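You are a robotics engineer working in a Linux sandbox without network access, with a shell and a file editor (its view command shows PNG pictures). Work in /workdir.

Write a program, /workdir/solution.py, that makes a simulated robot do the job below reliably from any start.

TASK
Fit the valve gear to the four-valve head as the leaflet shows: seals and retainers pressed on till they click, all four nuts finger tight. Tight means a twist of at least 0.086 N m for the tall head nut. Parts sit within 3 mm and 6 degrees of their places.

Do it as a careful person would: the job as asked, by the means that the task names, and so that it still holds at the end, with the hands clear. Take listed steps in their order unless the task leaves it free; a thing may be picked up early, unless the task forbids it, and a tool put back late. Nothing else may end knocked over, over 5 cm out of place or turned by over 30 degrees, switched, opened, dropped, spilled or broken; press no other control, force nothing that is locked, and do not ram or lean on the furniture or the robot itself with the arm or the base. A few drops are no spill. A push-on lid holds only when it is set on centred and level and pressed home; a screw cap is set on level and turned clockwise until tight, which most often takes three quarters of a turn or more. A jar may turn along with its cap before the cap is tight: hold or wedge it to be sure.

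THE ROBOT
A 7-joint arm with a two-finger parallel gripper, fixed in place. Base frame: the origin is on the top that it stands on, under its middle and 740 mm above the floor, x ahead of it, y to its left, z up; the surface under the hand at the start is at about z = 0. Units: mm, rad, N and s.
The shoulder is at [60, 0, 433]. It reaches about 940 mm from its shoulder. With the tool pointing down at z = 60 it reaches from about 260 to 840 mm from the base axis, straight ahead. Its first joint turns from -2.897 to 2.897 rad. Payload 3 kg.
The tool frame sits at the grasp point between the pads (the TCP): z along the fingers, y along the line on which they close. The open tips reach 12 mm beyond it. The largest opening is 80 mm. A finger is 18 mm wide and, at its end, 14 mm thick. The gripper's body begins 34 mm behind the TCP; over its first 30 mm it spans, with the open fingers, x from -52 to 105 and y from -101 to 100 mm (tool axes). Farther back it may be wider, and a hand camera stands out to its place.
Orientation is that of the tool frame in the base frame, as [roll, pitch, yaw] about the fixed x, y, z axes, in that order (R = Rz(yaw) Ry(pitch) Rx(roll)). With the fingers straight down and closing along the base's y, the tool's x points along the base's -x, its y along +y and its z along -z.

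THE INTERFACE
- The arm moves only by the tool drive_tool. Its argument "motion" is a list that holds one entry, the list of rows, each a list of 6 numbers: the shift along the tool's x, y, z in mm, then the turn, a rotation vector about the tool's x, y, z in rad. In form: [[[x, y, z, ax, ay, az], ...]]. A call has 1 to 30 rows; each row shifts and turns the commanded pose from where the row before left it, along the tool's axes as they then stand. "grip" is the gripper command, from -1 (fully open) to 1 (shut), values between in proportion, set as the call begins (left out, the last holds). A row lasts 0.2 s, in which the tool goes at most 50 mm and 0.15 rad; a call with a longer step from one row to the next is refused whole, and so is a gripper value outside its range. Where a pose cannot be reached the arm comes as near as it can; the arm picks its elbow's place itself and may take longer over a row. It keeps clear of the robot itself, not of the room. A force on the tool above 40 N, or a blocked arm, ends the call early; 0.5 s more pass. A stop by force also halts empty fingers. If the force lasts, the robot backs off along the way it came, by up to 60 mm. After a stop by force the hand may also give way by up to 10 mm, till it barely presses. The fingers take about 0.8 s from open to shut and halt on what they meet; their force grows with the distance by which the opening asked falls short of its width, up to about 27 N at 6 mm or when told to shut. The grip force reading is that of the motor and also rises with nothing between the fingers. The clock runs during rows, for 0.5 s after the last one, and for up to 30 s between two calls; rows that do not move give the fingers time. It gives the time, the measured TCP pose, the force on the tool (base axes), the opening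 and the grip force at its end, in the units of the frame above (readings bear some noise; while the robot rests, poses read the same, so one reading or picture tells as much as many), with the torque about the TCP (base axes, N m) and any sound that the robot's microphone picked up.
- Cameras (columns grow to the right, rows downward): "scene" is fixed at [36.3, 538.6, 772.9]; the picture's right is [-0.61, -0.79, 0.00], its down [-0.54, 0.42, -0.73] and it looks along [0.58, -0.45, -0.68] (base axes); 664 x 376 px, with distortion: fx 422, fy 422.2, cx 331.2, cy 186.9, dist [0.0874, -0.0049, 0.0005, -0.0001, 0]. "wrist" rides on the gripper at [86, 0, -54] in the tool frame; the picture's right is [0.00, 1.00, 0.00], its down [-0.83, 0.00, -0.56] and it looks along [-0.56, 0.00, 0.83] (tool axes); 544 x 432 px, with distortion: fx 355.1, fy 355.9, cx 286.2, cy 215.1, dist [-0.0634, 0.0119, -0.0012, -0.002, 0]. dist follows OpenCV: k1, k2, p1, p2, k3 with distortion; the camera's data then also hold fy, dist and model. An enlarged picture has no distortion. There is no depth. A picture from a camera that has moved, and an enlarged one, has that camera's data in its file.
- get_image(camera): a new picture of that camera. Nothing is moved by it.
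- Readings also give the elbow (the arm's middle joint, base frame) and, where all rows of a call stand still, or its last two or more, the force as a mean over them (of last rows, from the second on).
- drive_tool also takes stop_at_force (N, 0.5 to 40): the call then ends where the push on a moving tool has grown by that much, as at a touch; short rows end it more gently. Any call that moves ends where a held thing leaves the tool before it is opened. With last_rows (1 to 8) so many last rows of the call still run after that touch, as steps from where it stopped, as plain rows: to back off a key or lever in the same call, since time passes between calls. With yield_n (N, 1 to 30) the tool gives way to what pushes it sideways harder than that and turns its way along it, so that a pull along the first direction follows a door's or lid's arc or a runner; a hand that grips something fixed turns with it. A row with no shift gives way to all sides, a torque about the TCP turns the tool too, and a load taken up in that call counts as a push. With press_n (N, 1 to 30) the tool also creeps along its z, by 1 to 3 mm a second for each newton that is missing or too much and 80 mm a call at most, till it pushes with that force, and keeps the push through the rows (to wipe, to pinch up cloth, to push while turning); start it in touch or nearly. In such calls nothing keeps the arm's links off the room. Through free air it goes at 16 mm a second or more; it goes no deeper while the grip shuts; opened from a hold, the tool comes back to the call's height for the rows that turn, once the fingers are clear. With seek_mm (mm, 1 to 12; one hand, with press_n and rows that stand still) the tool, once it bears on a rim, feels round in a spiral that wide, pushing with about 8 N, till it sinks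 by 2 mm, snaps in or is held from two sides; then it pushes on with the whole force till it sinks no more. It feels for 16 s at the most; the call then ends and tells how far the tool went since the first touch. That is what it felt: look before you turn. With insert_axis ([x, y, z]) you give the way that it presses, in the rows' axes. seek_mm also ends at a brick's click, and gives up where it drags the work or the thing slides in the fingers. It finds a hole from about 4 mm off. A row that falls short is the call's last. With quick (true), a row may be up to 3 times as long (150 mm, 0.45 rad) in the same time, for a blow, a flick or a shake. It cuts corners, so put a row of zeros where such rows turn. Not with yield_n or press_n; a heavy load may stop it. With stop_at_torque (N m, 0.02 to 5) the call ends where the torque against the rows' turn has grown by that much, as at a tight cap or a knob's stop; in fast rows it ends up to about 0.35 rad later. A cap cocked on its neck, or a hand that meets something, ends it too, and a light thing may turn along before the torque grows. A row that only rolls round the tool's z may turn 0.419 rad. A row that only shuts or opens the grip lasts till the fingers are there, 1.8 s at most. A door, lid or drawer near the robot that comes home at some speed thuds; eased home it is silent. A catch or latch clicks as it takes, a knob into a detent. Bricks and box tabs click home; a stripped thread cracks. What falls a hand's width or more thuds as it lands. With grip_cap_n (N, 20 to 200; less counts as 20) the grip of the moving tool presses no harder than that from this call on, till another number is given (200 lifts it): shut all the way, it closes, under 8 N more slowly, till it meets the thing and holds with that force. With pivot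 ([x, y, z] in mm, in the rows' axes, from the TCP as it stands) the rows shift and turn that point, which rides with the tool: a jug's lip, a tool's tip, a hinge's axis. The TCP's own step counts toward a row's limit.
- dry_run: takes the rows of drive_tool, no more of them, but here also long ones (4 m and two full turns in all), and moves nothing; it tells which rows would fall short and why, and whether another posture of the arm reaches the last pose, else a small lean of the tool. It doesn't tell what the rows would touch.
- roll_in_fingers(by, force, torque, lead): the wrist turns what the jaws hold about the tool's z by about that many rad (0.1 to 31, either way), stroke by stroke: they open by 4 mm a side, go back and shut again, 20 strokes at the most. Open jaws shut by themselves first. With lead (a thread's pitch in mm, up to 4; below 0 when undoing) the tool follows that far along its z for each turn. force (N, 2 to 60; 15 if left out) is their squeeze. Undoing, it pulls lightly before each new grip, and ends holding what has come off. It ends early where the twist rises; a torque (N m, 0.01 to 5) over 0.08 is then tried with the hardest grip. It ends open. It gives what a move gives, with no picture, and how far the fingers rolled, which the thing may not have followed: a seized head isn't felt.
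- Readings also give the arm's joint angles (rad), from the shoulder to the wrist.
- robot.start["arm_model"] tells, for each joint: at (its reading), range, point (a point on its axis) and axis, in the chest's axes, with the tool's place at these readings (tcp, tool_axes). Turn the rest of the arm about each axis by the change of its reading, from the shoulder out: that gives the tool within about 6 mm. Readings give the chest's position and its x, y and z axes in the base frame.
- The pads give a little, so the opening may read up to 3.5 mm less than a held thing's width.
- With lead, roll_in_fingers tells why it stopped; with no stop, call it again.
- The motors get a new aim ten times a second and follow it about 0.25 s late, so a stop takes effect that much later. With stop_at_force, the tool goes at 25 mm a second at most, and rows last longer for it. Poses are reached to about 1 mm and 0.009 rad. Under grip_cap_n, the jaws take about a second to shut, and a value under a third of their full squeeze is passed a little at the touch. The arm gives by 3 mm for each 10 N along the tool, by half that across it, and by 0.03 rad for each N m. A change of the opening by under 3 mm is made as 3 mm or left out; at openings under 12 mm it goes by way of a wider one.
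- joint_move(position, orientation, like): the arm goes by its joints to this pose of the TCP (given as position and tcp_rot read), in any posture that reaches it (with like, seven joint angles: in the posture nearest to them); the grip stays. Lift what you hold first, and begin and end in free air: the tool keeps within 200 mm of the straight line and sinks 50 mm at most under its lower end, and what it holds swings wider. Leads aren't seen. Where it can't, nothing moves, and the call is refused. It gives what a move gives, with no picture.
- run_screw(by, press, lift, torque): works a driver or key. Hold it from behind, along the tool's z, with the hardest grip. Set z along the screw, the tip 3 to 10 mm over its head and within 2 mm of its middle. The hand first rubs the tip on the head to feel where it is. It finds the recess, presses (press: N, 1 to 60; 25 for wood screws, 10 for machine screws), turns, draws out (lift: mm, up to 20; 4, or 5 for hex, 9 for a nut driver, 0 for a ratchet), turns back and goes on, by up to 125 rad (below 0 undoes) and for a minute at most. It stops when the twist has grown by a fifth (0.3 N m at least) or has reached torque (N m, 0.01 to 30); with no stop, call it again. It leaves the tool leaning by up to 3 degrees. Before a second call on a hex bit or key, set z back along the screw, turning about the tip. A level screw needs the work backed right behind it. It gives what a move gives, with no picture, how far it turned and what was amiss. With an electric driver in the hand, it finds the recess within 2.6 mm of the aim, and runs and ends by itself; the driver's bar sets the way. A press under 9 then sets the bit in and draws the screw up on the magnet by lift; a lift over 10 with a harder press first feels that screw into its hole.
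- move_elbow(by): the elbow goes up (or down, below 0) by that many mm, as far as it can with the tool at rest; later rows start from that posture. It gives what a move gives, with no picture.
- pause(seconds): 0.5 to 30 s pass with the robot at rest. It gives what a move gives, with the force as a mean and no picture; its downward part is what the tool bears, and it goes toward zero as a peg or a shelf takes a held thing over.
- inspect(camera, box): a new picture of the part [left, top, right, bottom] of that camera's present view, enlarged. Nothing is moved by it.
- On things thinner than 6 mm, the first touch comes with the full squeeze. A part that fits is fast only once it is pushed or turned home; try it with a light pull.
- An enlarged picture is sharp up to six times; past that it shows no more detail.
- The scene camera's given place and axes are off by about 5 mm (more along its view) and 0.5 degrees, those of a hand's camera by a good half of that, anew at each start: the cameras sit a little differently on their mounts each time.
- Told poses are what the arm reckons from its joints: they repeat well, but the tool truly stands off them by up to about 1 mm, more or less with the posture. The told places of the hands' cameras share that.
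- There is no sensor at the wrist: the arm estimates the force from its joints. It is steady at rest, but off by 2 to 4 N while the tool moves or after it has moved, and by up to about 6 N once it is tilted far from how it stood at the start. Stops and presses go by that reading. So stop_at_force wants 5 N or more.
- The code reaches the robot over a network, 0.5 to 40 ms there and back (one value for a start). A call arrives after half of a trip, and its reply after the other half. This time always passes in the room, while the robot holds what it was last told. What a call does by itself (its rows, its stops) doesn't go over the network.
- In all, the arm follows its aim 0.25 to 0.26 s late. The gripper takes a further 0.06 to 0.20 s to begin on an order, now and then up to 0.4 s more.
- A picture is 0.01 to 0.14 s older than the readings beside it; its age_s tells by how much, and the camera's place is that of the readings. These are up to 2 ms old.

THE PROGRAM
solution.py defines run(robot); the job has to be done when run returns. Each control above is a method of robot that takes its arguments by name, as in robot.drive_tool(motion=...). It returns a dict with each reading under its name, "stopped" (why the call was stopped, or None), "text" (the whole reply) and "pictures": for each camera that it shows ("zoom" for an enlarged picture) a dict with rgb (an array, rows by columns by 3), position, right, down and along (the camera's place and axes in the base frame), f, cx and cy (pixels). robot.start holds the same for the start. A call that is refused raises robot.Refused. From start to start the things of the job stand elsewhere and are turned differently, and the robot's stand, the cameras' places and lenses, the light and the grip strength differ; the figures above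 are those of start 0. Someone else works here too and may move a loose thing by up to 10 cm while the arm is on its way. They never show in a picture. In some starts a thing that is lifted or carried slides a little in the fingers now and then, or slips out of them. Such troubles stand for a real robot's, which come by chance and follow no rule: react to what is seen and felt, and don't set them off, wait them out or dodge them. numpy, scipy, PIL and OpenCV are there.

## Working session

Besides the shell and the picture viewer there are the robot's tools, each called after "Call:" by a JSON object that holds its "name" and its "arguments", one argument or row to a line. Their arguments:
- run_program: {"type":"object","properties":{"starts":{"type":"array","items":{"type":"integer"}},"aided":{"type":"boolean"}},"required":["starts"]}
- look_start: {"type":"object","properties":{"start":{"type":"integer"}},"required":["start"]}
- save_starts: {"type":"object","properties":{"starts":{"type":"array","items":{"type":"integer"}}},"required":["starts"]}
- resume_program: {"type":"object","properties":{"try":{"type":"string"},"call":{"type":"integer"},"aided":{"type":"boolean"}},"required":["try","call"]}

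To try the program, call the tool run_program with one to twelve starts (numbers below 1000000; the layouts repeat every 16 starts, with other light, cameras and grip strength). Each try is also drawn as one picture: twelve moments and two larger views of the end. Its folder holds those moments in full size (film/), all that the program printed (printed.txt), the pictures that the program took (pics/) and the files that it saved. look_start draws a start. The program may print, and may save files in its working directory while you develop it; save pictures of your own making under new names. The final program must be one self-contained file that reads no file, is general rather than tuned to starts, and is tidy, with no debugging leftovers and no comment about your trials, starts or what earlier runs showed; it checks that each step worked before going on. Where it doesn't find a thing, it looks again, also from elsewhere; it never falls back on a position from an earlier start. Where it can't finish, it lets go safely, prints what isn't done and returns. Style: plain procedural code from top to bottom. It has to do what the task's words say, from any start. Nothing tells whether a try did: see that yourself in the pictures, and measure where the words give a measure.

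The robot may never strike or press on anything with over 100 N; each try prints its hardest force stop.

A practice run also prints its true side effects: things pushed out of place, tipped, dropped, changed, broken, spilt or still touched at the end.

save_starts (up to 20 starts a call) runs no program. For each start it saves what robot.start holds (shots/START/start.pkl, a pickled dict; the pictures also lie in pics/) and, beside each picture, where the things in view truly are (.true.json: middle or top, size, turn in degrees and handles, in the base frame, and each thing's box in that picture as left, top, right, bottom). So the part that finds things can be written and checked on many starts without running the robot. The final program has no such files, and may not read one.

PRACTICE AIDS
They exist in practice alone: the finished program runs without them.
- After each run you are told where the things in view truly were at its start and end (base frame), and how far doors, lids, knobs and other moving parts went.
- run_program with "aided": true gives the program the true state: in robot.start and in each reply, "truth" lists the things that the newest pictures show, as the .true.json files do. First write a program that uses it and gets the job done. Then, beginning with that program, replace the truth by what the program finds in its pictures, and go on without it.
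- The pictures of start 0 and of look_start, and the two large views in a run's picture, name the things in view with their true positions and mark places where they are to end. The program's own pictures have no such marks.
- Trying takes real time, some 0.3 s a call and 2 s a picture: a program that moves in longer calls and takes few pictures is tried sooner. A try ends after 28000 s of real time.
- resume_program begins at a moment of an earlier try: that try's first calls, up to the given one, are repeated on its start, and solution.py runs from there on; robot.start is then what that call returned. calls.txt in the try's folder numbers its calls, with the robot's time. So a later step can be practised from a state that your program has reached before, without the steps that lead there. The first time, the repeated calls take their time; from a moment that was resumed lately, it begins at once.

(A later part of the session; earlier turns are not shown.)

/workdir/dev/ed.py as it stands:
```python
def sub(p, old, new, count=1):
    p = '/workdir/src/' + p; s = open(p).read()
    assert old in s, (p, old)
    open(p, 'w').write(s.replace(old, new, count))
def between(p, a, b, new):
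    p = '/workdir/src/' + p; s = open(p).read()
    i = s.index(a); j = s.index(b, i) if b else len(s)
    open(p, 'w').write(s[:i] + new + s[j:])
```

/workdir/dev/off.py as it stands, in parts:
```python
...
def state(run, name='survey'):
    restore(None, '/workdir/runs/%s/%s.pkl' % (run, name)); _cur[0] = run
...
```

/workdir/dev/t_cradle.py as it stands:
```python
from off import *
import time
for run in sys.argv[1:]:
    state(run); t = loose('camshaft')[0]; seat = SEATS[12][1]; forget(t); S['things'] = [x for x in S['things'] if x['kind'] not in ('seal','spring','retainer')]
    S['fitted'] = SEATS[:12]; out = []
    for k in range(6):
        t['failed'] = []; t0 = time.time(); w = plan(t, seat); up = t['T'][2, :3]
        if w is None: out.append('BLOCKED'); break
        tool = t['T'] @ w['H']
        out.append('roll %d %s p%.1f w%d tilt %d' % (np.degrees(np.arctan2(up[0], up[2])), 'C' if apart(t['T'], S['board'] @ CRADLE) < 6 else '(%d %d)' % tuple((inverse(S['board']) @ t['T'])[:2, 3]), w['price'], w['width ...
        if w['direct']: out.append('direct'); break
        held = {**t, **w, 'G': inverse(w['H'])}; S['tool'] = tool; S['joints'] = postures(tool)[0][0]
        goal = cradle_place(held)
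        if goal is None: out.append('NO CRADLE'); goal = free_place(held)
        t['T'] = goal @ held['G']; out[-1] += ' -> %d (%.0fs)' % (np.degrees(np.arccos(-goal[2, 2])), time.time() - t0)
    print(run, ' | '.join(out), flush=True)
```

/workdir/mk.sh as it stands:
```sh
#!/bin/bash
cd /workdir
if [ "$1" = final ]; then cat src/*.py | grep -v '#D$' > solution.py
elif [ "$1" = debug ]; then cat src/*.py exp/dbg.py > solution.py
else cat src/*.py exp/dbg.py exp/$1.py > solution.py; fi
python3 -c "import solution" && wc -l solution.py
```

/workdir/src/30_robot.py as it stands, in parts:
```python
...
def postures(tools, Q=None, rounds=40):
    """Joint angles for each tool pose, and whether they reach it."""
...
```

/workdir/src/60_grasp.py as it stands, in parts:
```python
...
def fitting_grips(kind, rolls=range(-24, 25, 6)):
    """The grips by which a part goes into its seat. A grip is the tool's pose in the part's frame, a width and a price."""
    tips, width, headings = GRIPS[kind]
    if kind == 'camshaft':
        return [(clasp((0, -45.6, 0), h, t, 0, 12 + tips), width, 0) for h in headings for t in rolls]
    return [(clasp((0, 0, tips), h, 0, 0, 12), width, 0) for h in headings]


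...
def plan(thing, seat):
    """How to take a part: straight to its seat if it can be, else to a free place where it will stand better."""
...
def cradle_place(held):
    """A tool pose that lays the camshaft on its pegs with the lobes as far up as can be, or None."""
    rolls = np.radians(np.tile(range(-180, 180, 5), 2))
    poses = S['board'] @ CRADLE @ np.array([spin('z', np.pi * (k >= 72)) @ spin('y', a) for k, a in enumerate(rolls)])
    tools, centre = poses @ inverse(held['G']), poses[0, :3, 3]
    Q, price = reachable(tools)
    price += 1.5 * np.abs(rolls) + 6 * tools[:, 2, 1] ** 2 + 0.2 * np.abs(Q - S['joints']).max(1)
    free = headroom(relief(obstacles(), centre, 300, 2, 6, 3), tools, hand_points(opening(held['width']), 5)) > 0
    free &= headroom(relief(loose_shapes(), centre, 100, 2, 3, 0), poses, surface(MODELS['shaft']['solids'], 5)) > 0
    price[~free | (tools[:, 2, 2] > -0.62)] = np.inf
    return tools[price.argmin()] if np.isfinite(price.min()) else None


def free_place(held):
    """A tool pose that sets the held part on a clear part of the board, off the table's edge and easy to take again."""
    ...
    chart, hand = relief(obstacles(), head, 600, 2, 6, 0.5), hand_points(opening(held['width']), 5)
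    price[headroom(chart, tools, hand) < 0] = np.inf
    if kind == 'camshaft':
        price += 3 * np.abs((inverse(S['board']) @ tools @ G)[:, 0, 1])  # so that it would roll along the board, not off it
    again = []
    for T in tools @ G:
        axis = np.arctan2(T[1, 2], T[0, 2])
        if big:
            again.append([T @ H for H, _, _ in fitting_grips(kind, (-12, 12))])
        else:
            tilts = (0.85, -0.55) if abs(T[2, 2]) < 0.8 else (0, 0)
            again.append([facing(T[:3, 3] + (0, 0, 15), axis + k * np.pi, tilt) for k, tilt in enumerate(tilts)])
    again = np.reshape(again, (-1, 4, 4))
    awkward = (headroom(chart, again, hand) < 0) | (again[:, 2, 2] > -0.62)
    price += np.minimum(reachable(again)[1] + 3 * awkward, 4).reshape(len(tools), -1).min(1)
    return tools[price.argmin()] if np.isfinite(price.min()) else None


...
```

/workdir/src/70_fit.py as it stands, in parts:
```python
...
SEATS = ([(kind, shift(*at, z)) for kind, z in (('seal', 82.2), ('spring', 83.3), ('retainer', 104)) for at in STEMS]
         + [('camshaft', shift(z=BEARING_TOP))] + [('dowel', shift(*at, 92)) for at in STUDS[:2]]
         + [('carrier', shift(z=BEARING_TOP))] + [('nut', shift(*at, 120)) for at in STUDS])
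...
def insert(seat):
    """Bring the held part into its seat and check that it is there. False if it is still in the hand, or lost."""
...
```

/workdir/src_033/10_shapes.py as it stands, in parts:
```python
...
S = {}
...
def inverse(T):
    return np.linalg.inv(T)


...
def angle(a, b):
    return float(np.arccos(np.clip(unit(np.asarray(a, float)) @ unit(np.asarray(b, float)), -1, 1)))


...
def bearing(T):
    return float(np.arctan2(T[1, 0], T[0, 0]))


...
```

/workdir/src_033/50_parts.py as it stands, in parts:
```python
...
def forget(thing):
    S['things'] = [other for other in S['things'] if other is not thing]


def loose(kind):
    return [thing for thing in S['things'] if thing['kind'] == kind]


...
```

```bash
cd /workdir/dev && timeout 560 python3 t_cradle.py 033_start23 033_start26 033_start27 033_start28 033_start30 033_start35 032_start19 $(ls ../runs | grep -E '^029')
```

```text
033_start23 roll -12 (323 -158) p1.1 w26 tilt 15 | direct
033_start26 roll -94 (169 -138) p6.0 w26 tilt 8 -> 29 (1s) | roll -70 C p5.5 w26 tilt 29 -> 29 (2s) | roll -70 C p5.5 w26 tilt 29 -> 29 (2s) | roll -70 C p5.5 w26 tilt 29 -> 29 (2s) | roll -70 C p5.5 w26 tilt 29 -> 29 (1s) | roll -70 C p5.5 w26 tilt 29 -> 29 (1s)
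033_start27 roll -1 (162 97) p7.4 w26 tilt 21 | NO CRADLE -> 9 (2s) | roll 0 (-195 39) p0.0 w26 tilt 0 | direct
033_start28 roll 10 (374 -61) p2.2 w26 tilt 13 | direct
033_start30 roll -3 C p0.7 w26 tilt 2 | direct
033_start35 roll -60 C p9.0 w26 tilt 31 | NO CRADLE -> 29 (2s) | roll -50 (-194 40) p8.2 w26 tilt 11 | NO CRADLE -> 4 (2s) | roll -40 (-194 40) p0.1 w26 tilt 34 | direct
032_start19 roll 2 C p0.2 w26 tilt 8 | direct
029_start10 roll -73 (169 -138) p8.0 w26 tilt 26 -> 25 (2s) | roll -75 C p5.5 w26 tilt 24 -> 29 (2s) | roll -70 C p5.5 w26 tilt 29 -> 29 (1s) | roll -70 C p5.5 w26 tilt 29 -> 29 (2s) | roll -70 C p5.5 w26 tilt 29 -> 29 (1s) | roll -70 C p5.5 w26 tilt 29 -> 29 (2s)
029_start11 roll 0 (162 97) p7.8 w26 tilt 23 | NO CRADLE -> 9 (2s) | roll 10 (-195 39) p0.0 w26 tilt 10 | direct
029_start12 roll 9 (373 -61) p2.6 w26 tilt 10 | direct
029_start13 roll 11 (34 -122) p0.4 w26 tilt 5 | direct
029_start14 roll -1 C p0.6 w26 tilt 4 | direct
029_start15 roll 5 (164 105) p0.9 w26 tilt 20 | direct
029_start4 roll -167 (142 179) p7.2 w26 tilt 47 | NO CRADLE -> 31 (2s) | roll 113 (239 -80) p6.5 w26 tilt 16 | NO CRADLE -> 49 (2s) | roll 80 (224 -80) p5.6 w26 tilt 14 | NO CRADLE -> 49 (2s) | roll 45 (209 -80) p0.1 w26 tilt 44 | direct
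029_start5 roll 12 (373 -133) p1.1 w26 tilt 10 | direct
029_start6 roll 11 (371 -48) p1.5 w26 tilt 12 | direct
029_start7 roll -12 (323 -158) p1.0 w26 tilt 12 | direct
029_start8 roll 2 C p0.0 w26 tilt 2 | direct
029_start9 roll 11 (361 -77) p1.2 w26 tilt 12 | direct
```

```bash
cd /workdir && cat > /tmp/e.py <<'EOF'
import sys; sys.path.insert(0,'/workdir/dev')
from ed import *
sub('60_grasp.py', '''    """A tool pose that lays the camshaft on its pegs with the lobes as far up as can be, or None."""''', '''    """A tool pose that lays the camshaft on its pegs with the lobes well farther up than they were, or None."""''')
sub('60_grasp.py', '''    price[~free | (tools[:, 2, 2] > -0.62)] = np.inf
''', '''    price[~free | (tools[:, 2, 2] > -0.62) | (np.abs(rolls) > max(angle(held['T'][:3, 2], (0, 0, 1)) - 0.35, 0.45))] = np.inf
''')
EOF
python3 /tmp/e.py && ./mk.sh debug && cd dev && timeout 560 python3 t_cradle.py 033_start17 033_start26 029_start10 033_start35 033_start20
```

```text
1844 solution.py
033_start17 roll 97 (172 -159) p6.2 w26 tilt 12 -> 14 (1s) | roll 75 C p4.7 w26 tilt 39 -> 9 (1s) | roll 25 C p0.1 w26 tilt 24 | direct
033_start26 roll -94 (169 -138) p6.0 w26 tilt 8 -> 29 (1s) | roll -70 C p5.5 w26 tilt 29 | NO CRADLE -> 49 (2s) | roll -49 (-210 -5) p0.1 w26 tilt 43 | direct
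029_start10 roll -73 (169 -138) p8.0 w26 tilt 26 | NO CRADLE -> 31 (2s) | roll -68 (-195 -65) p6.1 w26 tilt 36 | NO CRADLE -> 49 (2s) | roll -54 (-210 -5) p6.0 w26 tilt 44 | NO CRADLE -> 49 (2s) | roll -49 (-210 -5) p0.1 w26 tilt 43 | direct
033_start35 roll -60 C p9.0 w26 tilt 31 | NO CRADLE -> 29 (2s) | roll -50 (-194 40) p8.2 w26 tilt 11 | NO CRADLE -> 4 (2s) | roll -40 (-194 40) p0.1 w26 tilt 34 | direct
033_start20 roll -169 (141 180) p7.2 w26 tilt 45 | NO CRADLE -> 31 (2s) | roll 113 (225 -80) p6.4 w26 tilt 11 | NO CRADLE -> 49 (2s) | roll 75 (225 -80) p4.3 w26 tilt 50 | direct
```

```bash
cd /workdir && cat > /tmp/e.py <<'EOF'
import sys; sys.path.insert(0,'/workdir/dev')
from ed import *
sub('60_grasp.py', '''            again.append([T @ H for H, _, _ in fitting_grips(kind, (-12, 12))])
''', '''            roll = max(12, np.degrees(angle(T[:3, 2], (0, 0, 1))) - 40)
            again.append([T @ H for H, _, _ in fitting_grips(kind, (-roll, roll))])
''')
EOF
python3 /tmp/e.py && ./mk.sh debug && cd dev && timeout 560 python3 t_cradle.py 033_start17 033_start26 029_start10 033_start35 033_start20 029_start4 033_start27
```

```text
1845 solution.py
033_start17 roll 97 (172 -159) p6.2 w26 tilt 12 -> 14 (1s) | roll 75 C p4.7 w26 tilt 39 -> 9 (1s) | roll 25 C p0.1 w26 tilt 24 | direct
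033_start26 roll -94 (169 -138) p6.0 w26 tilt 8 -> 29 (2s) | roll -70 C p5.5 w26 tilt 29 | NO CRADLE -> 49 (2s) | roll -49 (-210 -5) p0.1 w26 tilt 43 | direct
029_start10 roll -73 (169 -138) p8.0 w26 tilt 26 | NO CRADLE -> 31 (2s) | roll -68 (-195 -65) p6.1 w26 tilt 36 | NO CRADLE -> 49 (2s) | roll -54 (-210 -5) p6.0 w26 tilt 44 | NO CRADLE -> 49 (2s) | roll -49 (-210 -5) p0.1 w26 tilt 43 | direct
033_start35 roll -60 C p9.0 w26 tilt 31 | NO CRADLE -> 29 (2s) | roll -50 (-194 40) p8.2 w26 tilt 11 | NO CRADLE -> 4 (2s) | roll -40 (-194 40) p0.1 w26 tilt 34 | direct
033_start20 roll -169 (141 180) p7.2 w26 tilt 45 | NO CRADLE -> 31 (2s) | roll 113 (225 -80) p5.6 w26 tilt 47 | NO CRADLE -> 31 (2s) | roll 33 (225 -80) p0.4 w26 tilt 33 | direct
029_start4 roll -167 (142 179) p7.2 w26 tilt 47 | NO CRADLE -> 31 (2s) | roll 113 (209 -80) p5.0 w26 tilt 38 | NO CRADLE -> 49 (2s) | roll 25 (209 -80) p0.1 w26 tilt 25 | direct
033_start27 roll -1 (162 97) p7.4 w26 tilt 21 | NO CRADLE -> 9 (2s) | roll 0 (-195 39) p0.0 w26 tilt 0 | direct
```

```bash
cd /workdir/dev && cat > /tmp/t.py <<'EOF'
import sys; sys.path.insert(0,'/workdir/dev')
from off import *
np.set_printoptions(precision=2, suppress=True)
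state('029_start10'); t = loose('camshaft')[0]; seat = SEATS[12][1]; forget(t); S['things'] = [x for x in S['things'] if x['kind'] not in ('seal','spring','retainer')]
S['fitted'] = SEATS[:12]
print(S['board'][:3,3], np.degrees(bearing(S['board'])))
for k in range(4):
    t['failed'] = []; w = plan(t, seat); tool = t['T'] @ w['H']
    print('T', t['T'][:3,3], 'y', t['T'][:3,1], 'z', t['T'][:3,2], '| tool z', tool[:3,2], 'x', tool[:3,0], w['price'], np.degrees(w['tilt']), 'H z', w['H'][:3,2])
    if w['direct']: break
    held = {**t, **w, 'G': inverse(w['H'])}; S['tool'] = tool; S['joints'] = postures(tool)[0][0]
    goal = free_place(held); t['T'] = goal @ held['G']
EOF
python3 /tmp/t.py
```

```text
[544.45 177.53   0.  ] 45.03758386958732
T [762.25 199.41  25.55] y [-0.25  0.96  0.11] z [0.94 0.21 0.27] | tool z [ 0.4   0.2  -0.89] x [-0.88 -0.18 -0.44] 7.973666877105697 -32.0 H z [0.98 0.   0.17]
T [452.65  -6.38  29.  ] y [-0.71  0.71  0.  ] z [0.66 0.66 0.37] | tool z [ 0.43  0.43 -0.8 ] x [0.56 0.56 0.6 ] 6.092603385771268 50.0 H z [ 0.97 -0.    0.26]
T [399.59  25.41  29.  ] y [-0.71  0.71  0.  ] z [0.58 0.58 0.57] | tool z [ 0.5   0.5  -0.71] x [0.5  0.5  0.71] 5.957372216710786 50.0 H z [ 0.98 -0.    0.17]
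T [399.59  25.41  28.94] y [-0.71  0.71  0.  ] z [0.54 0.54 0.64] | tool z [-0.49 -0.49 -0.72] x [-0.51 -0.51  0.69] 0.12514928903241807 0.0 H z [ 0.1   0.   -0.99]
```

```bash
cd /workdir && ./mk.sh seal && python3 -c "import ast;ast.parse(open('solution.py').read())"
```

```text
1865 solution.py
```

Call:
{"name": "run_program", "arguments": {
  "starts": [33,51,36,42,44,37,39,49,58,43,45,41]
}}

```text
start 33: the program ran to its end; ended at 568 s after 302 calls; force stops 0; side effects: none; picture: runs/034_start33/film.png
truly, at the start (base frame, mm): valve spring middle [676.0, 264.0, 29.0], turned 11.0 degrees; valve spring middle [686.0, 215.0, 29.0], turned -140.0 degrees; valve spring middle [562.0, 414.0, 29.0], turned -115.0 degrees; valve spring middle [450.0, 165.0, 17.0], turned 74.0 degrees; camshaft middle [264.0, 467.0, 22.0], turned 84.0 degrees; hollow dowel middle [115.0, 431.0, 20.0], turned 116.0 degrees; hollow dowel middle [79.0, 361.0, 8.0], turned -177.0 degrees; rocker carrier middle [175.0, 260.0, 32.0], turned -180.0 degrees; stem seal middle [771.0, 439.0, 18.0], turned -99.0 degrees; spring retainer middle [305.0, 338.0, 18.0], turned 17.0 degrees; stem seal middle [551.0, 290.0, 18.0], turned -119.0 degrees; spring retainer middle [570.0, 164.0, 6.0], turned 73.0 degrees; stem seal middle [807.0, 179.0, 6.0], turned 53.0 degrees; spring retainer middle [588.0, 245.0, 18.0], turned 107.0 degrees; stem seal middle [633.0, 167.0, 6.0], turned -38.0 degrees; spring retainer middle [740.0, 370.0, 18.0], turned -101.0 degrees
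truly, at the end (base frame, mm): valve spring middle [676.0, 264.0, 29.0], turned 11.0 degrees; valve spring middle [686.0, 215.0, 29.0], turned -140.0 degrees; valve spring middle [562.0, 414.0, 29.0], turned -115.0 degrees; valve spring middle [450.0, 165.0, 17.0], turned 74.0 degrees; camshaft middle [440.0, 314.0, 90.0], turned 180.0 degrees; hollow dowel middle [115.0, 431.0, 20.0], turned 116.0 degrees; hollow dowel middle [79.0, 361.0, 8.0], turned -177.0 degrees; rocker carrier middle [156.0, 313.0, 32.0], turned 165.0 degrees; stem seal middle [473.0, 295.0, 83.0], turned -61.0 degrees; spring retainer middle [305.0, 338.0, 18.0], turned 17.0 degrees; spring retainer middle [570.0, 164.0, 6.0], turned 73.0 degrees; stem seal middle [473.0, 325.0, 83.0], turned -23.0 degrees; spring retainer middle [588.0, 245.0, 18.0], turned 107.0 degrees; spring retainer middle [740.0, 370.0, 18.0], turned -101.0 degrees; tall head nut middle [389.0, 441.0, 19.0], turned 97.0 degrees; tall head nut middle [155.0, 414.0, 19.0], turned -149.0 degrees
seal True 202
seal True 273
seal True 359
seal True 404
camshaft True 531

start 51: the program crashed; ended at 1753 s after 1021 calls; force stops 1, the hardest at 40 N; side effects: none; picture: runs/034_start51/film.png
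truly, at the start (base frame, mm): valve spring middle [598.0, 362.0, 29.0], turned -84.0 degrees; valve spring middle [557.0, 384.0, 29.0], turned 94.0 degrees; valve spring middle [687.0, 113.0, 17.0], turned 77.0 degrees; valve spring middle [477.0, 137.0, 29.0], turned 4.0 degrees; camshaft middle [290.0, 230.0, 35.0], turned 180.0 degrees; hollow dowel middle [354.0, 370.0, 20.0], turned 155.0 degrees; rocker carrier middle [175.0, 210.0, 32.0], turned 180.0 degrees; stem seal middle [604.0, 117.0, 6.0], turned 43.0 degrees; spring retainer middle [767.0, 327.0, 18.0], turned 139.0 degrees; stem seal middle [418.0, 385.0, 18.0], turned 105.0 degrees; spring retainer middle [421.0, 142.0, 18.0], turned 76.0 degrees; stem seal middle [736.0, 408.0, 18.0], turned 126.0 degrees; spring retainer middle [761.0, 168.0, 18.0], turned -10.0 degrees; stem seal middle [565.0, 323.0, 18.0], turned 166.0 degrees; spring retainer middle [564.0, 152.0, 18.0], turned 12.0 degrees; tall head nut middle [481.0, 407.0, 19.0], turned 128.0 degrees
truly, at the end (base frame, mm): valve spring middle [598.0, 362.0, 29.0], turned -84.0 degrees; valve spring middle [557.0, 384.0, 29.0], turned 94.0 degrees; valve spring middle [687.0, 113.0, 17.0], turned 77.0 degrees; valve spring middle [477.0, 137.0, 29.0], turned 4.0 degrees; camshaft middle [440.0, 264.0, 90.0], turned 180.0 degrees; hollow dowel middle [354.0, 370.0, 20.0], turned 155.0 degrees; rocker carrier middle [175.0, 210.0, 32.0], turned -180.0 degrees; stem seal middle [407.0, 275.0, 83.0], turned -68.0 degrees; spring retainer middle [767.0, 327.0, 18.0], turned 139.0 degrees; stem seal middle [407.0, 245.0, 83.0], turned -95.0 degrees; spring retainer middle [421.0, 142.0, 18.0], turned 76.0 degrees; stem seal middle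 [473.0, 245.0, 83.0], turned 159.0 degrees; spring retainer middle [761.0, 168.0, 18.0], turned -10.0 degrees; stem seal middle [417.0, 289.0, 73.0], turned 138.0 degrees; spring retainer middle [564.0, 152.0, 18.0], turned 12.0 degrees; tall head nut middle [481.0, 407.0, 19.0], turned 128.0 degrees
seal True 159
seal True 510
seal True 1018
seal False 1721
camshaft True 1753
Traceback (most recent call last):
  File "solution.py", line 1860, in run
    thing = loose('carrier')[0]
            ~~~~~~~~~~~~~~~~^^^
IndexError: list index out of range

start 36: the program ran to its end; ended at 1998 s after 1068 calls; force stops 1, the hardest at 42 N; side effects: none; picture: runs/034_start36/film.png
truly, at the start (base frame, mm): valve spring middle [274.0, -571.0, 29.0], turned 0.0 degrees; valve spring middle [133.0, -749.0, 29.0], turned -51.0 degrees; valve spring middle [395.0, -412.0, 29.0], turned -37.0 degrees; valve spring middle [402.0, -642.0, 29.0], turned -114.0 degrees; camshaft middle [79.0, -293.0, 16.0], turned 2.0 degrees; hollow dowel middle [139.0, -407.0, 20.0], turned -107.0 degrees; hollow dowel middle [348.0, -108.0, 20.0], turned -152.0 degrees; rocker carrier middle [210.0, -175.0, 32.0], turned 90.0 degrees; stem seal middle [222.0, -734.0, 18.0], turned 89.0 degrees; spring retainer middle [433.0, -572.0, 6.0], turned -81.0 degrees; spring retainer middle [388.0, -522.0, 18.0], turned -165.0 degrees; stem seal middle [402.0, -748.0, 18.0], turned -136.0 degrees; spring retainer middle [168.0, -668.0, 18.0], turned -19.0 degrees; stem seal middle [365.0, -656.0, 18.0], turned -86.0 degrees; tall head nut middle [422.0, -294.0, 8.0], turned -86.0 degrees; tall head nut middle [402.0, -135.0, 19.0], turned 172.0 degrees
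truly, at the end (base frame, mm): valve spring middle [274.0, -571.0, 29.0], turned 0.0 degrees; valve spring middle [133.0, -749.0, 29.0], turned -51.0 degrees; valve spring middle [395.0, -412.0, 29.0], turned -37.0 degrees; valve spring middle [402.0, -642.0, 29.0], turned -114.0 degrees; camshaft middle [264.0, -440.0, 90.0], turned 90.0 degrees; hollow dowel middle [139.0, -407.0, 20.0], turned -107.0 degrees; hollow dowel middle [348.0, -108.0, 20.0], turned -152.0 degrees; rocker carrier middle [296.0, -185.0, 32.0], turned 75.0 degrees; stem seal middle [275.0, -407.0, 83.0], turned 7.0 degrees; spring retainer middle [433.0, -572.0, 6.0], turned -81.0 degrees; stem seal middle [245.0, -407.0, 83.0], turned 106.0 degrees; spring retainer middle [388.0, -522.0, 18.0], turned -165.0 degrees; spring retainer middle [168.0, -668.0, 18.0], turned -19.0 degrees; tall head nut middle [422.0, -294.0, 8.0], turned -86.0 degrees; tall head nut middle [402.0, -135.0, 19.0], turned 172.0 degrees; tall head nut middle [224.0, -281.0, 19.0], turned 129.0 degrees
seal True 204
seal True 823
seal True 900
seal True 1339
camshaft True 1960

start 42: the program ran to its end; ended at 560 s after 316 calls; force stops 1, the hardest at 43 N; side effects: none; picture: runs/034_start42/film.png
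truly, at the start (base frame, mm): valve spring middle [467.0, -88.0, 29.0], turned -67.0 degrees; valve spring middle [254.0, 40.0, 29.0], turned 4.0 degrees; valve spring middle [196.0, -13.0, 11.0], turned 135.0 degrees; valve spring middle [448.0, 55.0, 29.0], turned 176.0 degrees; camshaft middle [764.0, 194.0, 24.0], turned 147.0 degrees; hollow dowel middle [634.0, 244.0, 20.0], turned -164.0 degrees; hollow dowel middle [636.0, 448.0, 20.0], turned 70.0 degrees; rocker carrier middle [696.0, 400.0, 32.0], turned 45.0 degrees; stem seal middle [617.0, 67.0, 18.0], turned 135.0 degrees; spring retainer middle [268.0, 111.0, 6.0], turned 136.0 degrees; stem seal middle [327.0, 94.0, 18.0], turned -113.0 degrees; spring retainer middle [374.0, -176.0, 6.0], turned -145.0 degrees; stem seal middle [286.0, -34.0, 18.0], turned 153.0 degrees; spring retainer middle [583.0, -18.0, 6.0], turned 96.0 degrees; stem seal middle [388.0, -133.0, 18.0], turned -153.0 degrees; spring retainer middle [397.0, 197.0, 18.0], turned 122.0 degrees
truly, at the end (base frame, mm): valve spring middle [467.0, -88.0, 29.0], turned -67.0 degrees; valve spring middle [448.0, 55.0, 29.0], turned 176.0 degrees; camshaft middle [548.0, 174.0, 90.0], turned 45.0 degrees; hollow dowel middle [634.0, 244.0, 20.0], turned -164.0 degrees; hollow dowel middle [636.0, 448.0, 20.0], turned 70.0 degrees; rocker carrier middle [696.0, 400.0, 32.0], turned 45.0 degrees; stem seal middle [557.0, 211.0, 83.0], turned -67.0 degrees; spring retainer middle [268.0, 111.0, 6.0], turned 136.0 degrees; stem seal middle [579.0, 190.0, 83.0], turned -127.0 degrees; spring retainer middle [374.0, -176.0, 6.0], turned -145.0 degrees; stem seal middle [532.0, 143.0, 83.0], turned 129.0 degrees; spring retainer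 middle [583.0, -18.0, 6.0], turned 96.0 degrees; stem seal middle [511.0, 164.0, 83.0], turned -103.0 degrees; spring retainer middle [397.0, 197.0, 18.0], turned 122.0 degrees; tall head nut middle [791.0, 410.0, 19.0], turned -44.0 degrees; tall head nut middle [830.0, 227.0, 7.0], turned -9.0 degrees
seal True 201
seal True 252
seal True 352
seal True 437
camshaft True 558

start 44: the program ran to its end; ended at 702 s after 359 calls; force stops 0; side effects: none; picture: runs/034_start44/film.png
truly, at the start (base frame, mm): valve spring middle [640.0, -392.0, 29.0], turned -12.0 degrees; valve spring middle [662.0, -343.0, 29.0], turned 168.0 degrees; valve spring middle [626.0, -70.0, 11.0], turned -45.0 degrees; valve spring middle [669.0, -469.0, 17.0], turned -89.0 degrees; camshaft middle [239.0, 142.0, 22.0], turned 17.0 degrees; hollow dowel middle [511.0, -62.0, 20.0], turned 133.0 degrees; hollow dowel middle [354.0, 129.0, 20.0], turned -122.0 degrees; rocker carrier middle [237.0, -11.0, 32.0], turned 135.0 degrees; stem seal middle [482.0, 6.0, 18.0], turned -158.0 degrees; spring retainer middle [610.0, -297.0, 18.0], turned 2.0 degrees; spring retainer middle [755.0, -295.0, 18.0], turned -59.0 degrees; stem seal middle [599.0, -217.0, 18.0], turned 14.0 degrees; stem seal middle [558.0, -404.0, 18.0], turned 76.0 degrees; tall head nut middle [553.0, -18.0, 7.0], turned 145.0 degrees; tall head nut middle [375.0, -239.0, 19.0], turned -27.0 degrees; tall head nut middle [329.0, -107.0, 19.0], turned -53.0 degrees
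truly, at the end (base frame, mm): valve spring middle [640.0, -392.0, 29.0], turned -12.0 degrees; valve spring middle [662.0, -343.0, 29.0], turned 168.0 degrees; valve spring middle [626.0, -70.0, 11.0], turned -45.0 degrees; valve spring middle [669.0, -469.0, 17.0], turned -89.0 degrees; camshaft middle [463.0, -160.0, 90.0], turned 135.0 degrees; hollow dowel middle [511.0, -62.0, 20.0], turned 133.0 degrees; hollow dowel middle [354.0, 129.0, 20.0], turned -122.0 degrees; rocker carrier middle [367.0, 43.0, 32.0], turned 180.0 degrees; stem seal middle [448.0, -129.0, 83.0], turned 107.0 degrees; spring retainer middle [610.0, -297.0, 18.0], turned 2.0 degrees; spring retainer middle [755.0, -295.0, 18.0], turned -59.0 degrees; stem seal middle [426.0, -150.0, 83.0], turned -135.0 degrees; tall head nut middle [553.0, -18.0, 7.0], turned 145.0 degrees; tall head nut middle [375.0, -239.0, 19.0], turned -27.0 degrees; tall head nut middle [329.0, -107.0, 19.0], turned -53.0 degrees; tall head nut middle [296.0, -40.0, 19.0], turned 151.0 degrees
seal True 296
seal True 349
seal True 411
seal True 483
camshaft True 668

start 37: the simulator could not run this start; take another

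start 39: the program ran to its end; ended at 864 s after 649 calls; force stops 0; side effects: none; picture: runs/034_start39/film.png
truly, at the start (base frame, mm): valve spring middle [374.0, -333.0, 17.0], turned -71.0 degrees; valve spring middle [222.0, -717.0, 29.0], turned -83.0 degrees; valve spring middle [54.0, -518.0, 11.0], turned 91.0 degrees; valve spring middle [179.0, -713.0, 29.0], turned -54.0 degrees; camshaft middle [367.0, -121.0, 22.0], turned -24.0 degrees; hollow dowel middle [64.0, -370.0, 6.0], turned -90.0 degrees; hollow dowel middle [379.0, -206.0, 8.0], turned 99.0 degrees; rocker carrier middle [160.0, -175.0, 32.0], turned 90.0 degrees; stem seal middle [203.0, -780.0, 18.0], turned -13.0 degrees; spring retainer middle [325.0, -567.0, 18.0], turned 126.0 degrees; stem seal middle [232.0, -675.0, 18.0], turned 140.0 degrees; spring retainer middle [379.0, -764.0, 6.0], turned -154.0 degrees; stem seal middle [349.0, -371.0, 18.0], turned -89.0 degrees; spring retainer middle [190.0, -595.0, 18.0], turned 116.0 degrees; stem seal middle [233.0, -771.0, 18.0], turned 10.0 degrees; spring retainer middle [377.0, -589.0, 6.0], turned 132.0 degrees
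truly, at the end (base frame, mm): valve spring middle [374.0, -333.0, 17.0], turned -71.0 degrees; valve spring middle [222.0, -717.0, 29.0], turned -83.0 degrees; valve spring middle [54.0, -518.0, 11.0], turned 91.0 degrees; valve spring middle [179.0, -713.0, 29.0], turned -54.0 degrees; camshaft middle [214.0, -440.0, 90.0], turned 90.0 degrees; hollow dowel middle [64.0, -370.0, 6.0], turned -90.0 degrees; hollow dowel middle [379.0, -206.0, 8.0], turned 99.0 degrees; rocker carrier middle [291.0, -214.0, 32.0], turned 135.0 degrees; stem seal middle [198.0, -486.0, 73.0], turned -117.0 degrees; spring retainer middle [325.0, -567.0, 18.0], turned 126.0 degrees; stem seal middle [225.0, -407.0, 83.0], turned -159.0 degrees; spring retainer middle [379.0, -764.0, 6.0], turned -154.0 degrees; spring retainer middle [190.0, -595.0, 18.0], turned 116.0 degrees; stem seal middle [195.0, -473.0, 83.0], turned 95.0 degrees; spring retainer middle [377.0, -589.0, 6.0], turned 132.0 degrees; tall head nut middle [107.0, -444.0, 19.0], turned 138.0 degrees
seal True 180
seal True 222
seal True 323
seal False 772
camshaft True 826

start 49: the program ran to its end; ended at 784 s after 436 calls; force stops 2, the hardest at 44 N; side effects: none; picture: runs/034_start49/film.png
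truly, at the start (base frame, mm): valve spring middle [676.0, 264.0, 29.0], turned 11.0 degrees; valve spring middle [686.0, 215.0, 29.0], turned -140.0 degrees; valve spring middle [562.0, 414.0, 29.0], turned -115.0 degrees; valve spring middle [450.0, 165.0, 17.0], turned 74.0 degrees; camshaft middle [264.0, 467.0, 22.0], turned 84.0 degrees; hollow dowel middle [115.0, 431.0, 20.0], turned 116.0 degrees; hollow dowel middle [79.0, 361.0, 8.0], turned -177.0 degrees; rocker carrier middle [175.0, 260.0, 32.0], turned -180.0 degrees; stem seal middle [771.0, 439.0, 18.0], turned -99.0 degrees; spring retainer middle [305.0, 338.0, 18.0], turned 17.0 degrees; stem seal middle [551.0, 290.0, 18.0], turned -119.0 degrees; spring retainer middle [570.0, 164.0, 6.0], turned 73.0 degrees; stem seal middle [807.0, 179.0, 6.0], turned 53.0 degrees; spring retainer middle [588.0, 245.0, 18.0], turned 107.0 degrees; stem seal middle [633.0, 167.0, 6.0], turned -38.0 degrees; spring retainer middle [740.0, 370.0, 18.0], turned -101.0 degrees
truly, at the end (base frame, mm): valve spring middle [724.0, 226.0, 29.0], turned 0.0 degrees; valve spring middle [686.0, 215.0, 29.0], turned -140.0 degrees; valve spring middle [562.0, 414.0, 29.0], turned -115.0 degrees; valve spring middle [450.0, 165.0, 17.0], turned 74.0 degrees; camshaft middle [440.0, 314.0, 90.0], turned 180.0 degrees; hollow dowel middle [115.0, 431.0, 20.0], turned 116.0 degrees; hollow dowel middle [79.0, 361.0, 8.0], turned -177.0 degrees; rocker carrier middle [156.0, 315.0, 32.0], turned 165.0 degrees; stem seal middle [473.0, 295.0, 83.0], turned -17.0 degrees; spring retainer middle [305.0, 338.0, 18.0], turned 17.0 degrees; stem seal middle [407.0, 295.0, 83.0], turned 156.0 degrees; spring retainer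 middle [570.0, 164.0, 6.0], turned 73.0 degrees; stem seal middle [473.0, 325.0, 83.0], turned -27.0 degrees; spring retainer middle [588.0, 245.0, 18.0], turned 107.0 degrees; stem seal middle [407.0, 325.0, 83.0], turned -134.0 degrees; spring retainer middle [740.0, 370.0, 18.0], turned -101.0 degrees
seal True 182
seal True 254
seal True 337
seal True 534
camshaft True 747

start 58: the program ran to its end; ended at 3514 s after 1365 calls; force stops 2, the hardest at 40 N; side effects: none; picture: runs/034_start58/film.png
truly, at the start (base frame, mm): valve spring middle [467.0, -88.0, 29.0], turned -67.0 degrees; valve spring middle [254.0, 40.0, 29.0], turned 4.0 degrees; valve spring middle [196.0, -13.0, 11.0], turned 135.0 degrees; valve spring middle [448.0, 55.0, 29.0], turned 176.0 degrees; camshaft middle [764.0, 194.0, 24.0], turned 147.0 degrees; hollow dowel middle [634.0, 244.0, 20.0], turned -164.0 degrees; hollow dowel middle [636.0, 448.0, 20.0], turned 70.0 degrees; rocker carrier middle [696.0, 400.0, 32.0], turned 45.0 degrees; stem seal middle [617.0, 67.0, 18.0], turned 135.0 degrees; spring retainer middle [268.0, 111.0, 6.0], turned 136.0 degrees; stem seal middle [327.0, 94.0, 18.0], turned -113.0 degrees; spring retainer middle [374.0, -176.0, 6.0], turned -145.0 degrees; stem seal middle [286.0, -34.0, 18.0], turned 153.0 degrees; spring retainer middle [583.0, -18.0, 6.0], turned 96.0 degrees; stem seal middle [388.0, -133.0, 18.0], turned -153.0 degrees; spring retainer middle [397.0, 197.0, 18.0], turned 122.0 degrees
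truly, at the end (base frame, mm): valve spring middle [466.0, -88.0, 29.0], turned -67.0 degrees; valve spring middle [253.0, 40.0, 29.0], turned 4.0 degrees; valve spring middle [196.0, -13.0, 11.0], turned 135.0 degrees; valve spring middle [447.0, 54.0, 29.0], turned 176.0 degrees; camshaft middle [546.0, 173.0, 90.0], turned 45.0 degrees; hollow dowel middle [687.0, 229.0, 20.0], turned 167.0 degrees; hollow dowel middle [636.0, 448.0, 20.0], turned 70.0 degrees; rocker carrier middle [696.0, 399.0, 32.0], turned 45.0 degrees; stem seal middle [539.0, 199.0, 73.0], turned -134.0 degrees; spring retainer middle [268.0, 111.0, 6.0], turned 136.0 degrees; stem seal middle [556.0, 210.0, 83.0], turned -152.0 degrees; spring retainer middle [374.0, -176.0, 6.0], turned -145.0 degrees; stem seal middle [578.0, 189.0, 83.0], turned 129.0 degrees; spring retainer middle [583.0, -18.0, 6.0], turned 96.0 degrees; stem seal middle [506.0, 180.0, 73.0], turned -22.0 degrees; spring retainer middle [396.0, 197.0, 18.0], turned 122.0 degrees
seal True 363
seal True 441
seal False 1736
seal False 2691
camshaft True 3512

start 43: the program ran to its end; ended at 725 s after 406 calls; force stops 2, the hardest at 40 N; side effects: none; picture: runs/034_start43/film.png
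truly, at the start (base frame, mm): valve spring middle [552.0, -438.0, 29.0], turned -157.0 degrees; valve spring middle [381.0, -311.0, 29.0], turned 21.0 degrees; valve spring middle [532.0, -526.0, 11.0], turned -42.0 degrees; valve spring middle [594.0, -418.0, 29.0], turned -75.0 degrees; camshaft middle [272.0, -191.0, 34.0], turned -43.0 degrees; hollow dowel middle [442.0, -83.0, 20.0], turned -16.0 degrees; hollow dowel middle [526.0, -102.0, 20.0], turned -66.0 degrees; rocker carrier middle [312.0, -19.0, 32.0], turned -133.0 degrees; stem seal middle [402.0, -106.0, 18.0], turned 6.0 degrees; spring retainer middle [725.0, -436.0, 18.0], turned 46.0 degrees; stem seal middle [517.0, -51.0, 6.0], turned 119.0 degrees; spring retainer middle [683.0, -527.0, 6.0], turned -20.0 degrees; stem seal middle [663.0, -239.0, 18.0], turned -119.0 degrees; spring retainer middle [817.0, -353.0, 6.0], turned -21.0 degrees; stem seal middle [711.0, -249.0, 6.0], turned 173.0 degrees; spring retainer middle [707.0, -341.0, 18.0], turned -175.0 degrees
truly, at the end (base frame, mm): valve spring middle [552.0, -438.0, 29.0], turned -157.0 degrees; valve spring middle [381.0, -311.0, 29.0], turned 21.0 degrees; valve spring middle [532.0, -526.0, 11.0], turned -42.0 degrees; valve spring middle [594.0, -418.0, 29.0], turned -75.0 degrees; camshaft middle [462.0, -230.0, 90.0], turned 135.0 degrees; hollow dowel middle [442.0, -83.0, 20.0], turned -16.0 degrees; rocker carrier middle [368.0, -27.0, 32.0], turned -105.0 degrees; stem seal middle [426.0, -220.0, 83.0], turned -22.0 degrees; spring retainer middle [725.0, -436.0, 18.0], turned 46.0 degrees; stem seal middle [447.0, -199.0, 83.0], turned 112.0 degrees; spring retainer middle [683.0, -527.0, 6.0], turned -20.0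 degrees; stem seal middle [494.0, -246.0, 83.0], turned 141.0 degrees; spring retainer middle [817.0, -353.0, 6.0], turned -21.0 degrees; stem seal middle [472.0, -267.0, 83.0], turned -154.0 degrees; spring retainer middle [707.0, -341.0, 18.0], turned -175.0 degrees; tall head nut middle [340.0, -264.0, 19.0], turned 76.0 degrees
seal True 155
seal True 216
seal True 290
seal True 554
camshaft True 673

start 45: the simulator could not run this start; take another

start 41: the program ran to its end; ended at 585 s after 305 calls; force stops 0; side effects: none; picture: runs/034_start41/film.png
truly, at the start (base frame, mm): valve spring middle [535.0, -367.0, 17.0], turned 159.0 degrees; valve spring middle [591.0, -69.0, 29.0], turned 173.0 degrees; valve spring middle [794.0, -165.0, 11.0], turned -45.0 degrees; valve spring middle [754.0, -350.0, 29.0], turned 137.0 degrees; camshaft middle [296.0, 179.0, 22.0], turned 33.0 degrees; hollow dowel middle [385.0, -197.0, 20.0], turned 125.0 degrees; hollow dowel middle [510.0, 92.0, 6.0], turned -45.0 degrees; rocker carrier middle [260.0, -40.0, 32.0], turned 12.0 degrees; stem seal middle [471.0, 102.0, 18.0], turned -21.0 degrees; stem seal middle [823.0, -280.0, 18.0], turned -78.0 degrees; spring retainer middle [583.0, -237.0, 18.0], turned -118.0 degrees; stem seal middle [797.0, -302.0, 18.0], turned 129.0 degrees; spring retainer middle [675.0, -107.0, 18.0], turned 173.0 degrees; stem seal middle [599.0, -20.0, 18.0], turned 47.0 degrees; spring retainer middle [620.0, -470.0, 6.0], turned -73.0 degrees; tall head nut middle [561.0, -31.0, 19.0], turned 154.0 degrees
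truly, at the end (base frame, mm): valve spring middle [535.0, -367.0, 17.0], turned 159.0 degrees; valve spring middle [591.0, -69.0, 29.0], turned 173.0 degrees; valve spring middle [794.0, -165.0, 11.0], turned -45.0 degrees; valve spring middle [754.0, -350.0, 29.0], turned 137.0 degrees; camshaft middle [499.0, -124.0, 90.0], turned 135.0 degrees; hollow dowel middle [385.0, -197.0, 20.0], turned 125.0 degrees; hollow dowel middle [510.0, 92.0, 6.0], turned -45.0 degrees; rocker carrier middle [657.0, -306.0, 32.0], turned 75.0 degrees; stem seal middle [483.0, -93.0, 83.0], turned -83.0 degrees; stem seal middle [530.0, -140.0, 83.0], turned 104.0 degrees; spring retainer middle [583.0, -237.0, 18.0], turned -118.0 degrees; stem seal middle [508.0, -161.0, 83.0], turned -45.0 degrees; spring retainer middle [675.0, -107.0, 18.0], turned 173.0 degrees; stem seal middle [462.0, -115.0, 83.0], turned 68.0 degrees; spring retainer middle [620.0, -470.0, 6.0], turned -73.0 degrees; tall head nut middle [561.0, -31.0, 19.0], turned 154.0 degrees
seal True 212
seal True 278
seal True 368
seal True 495
camshaft True 548
```

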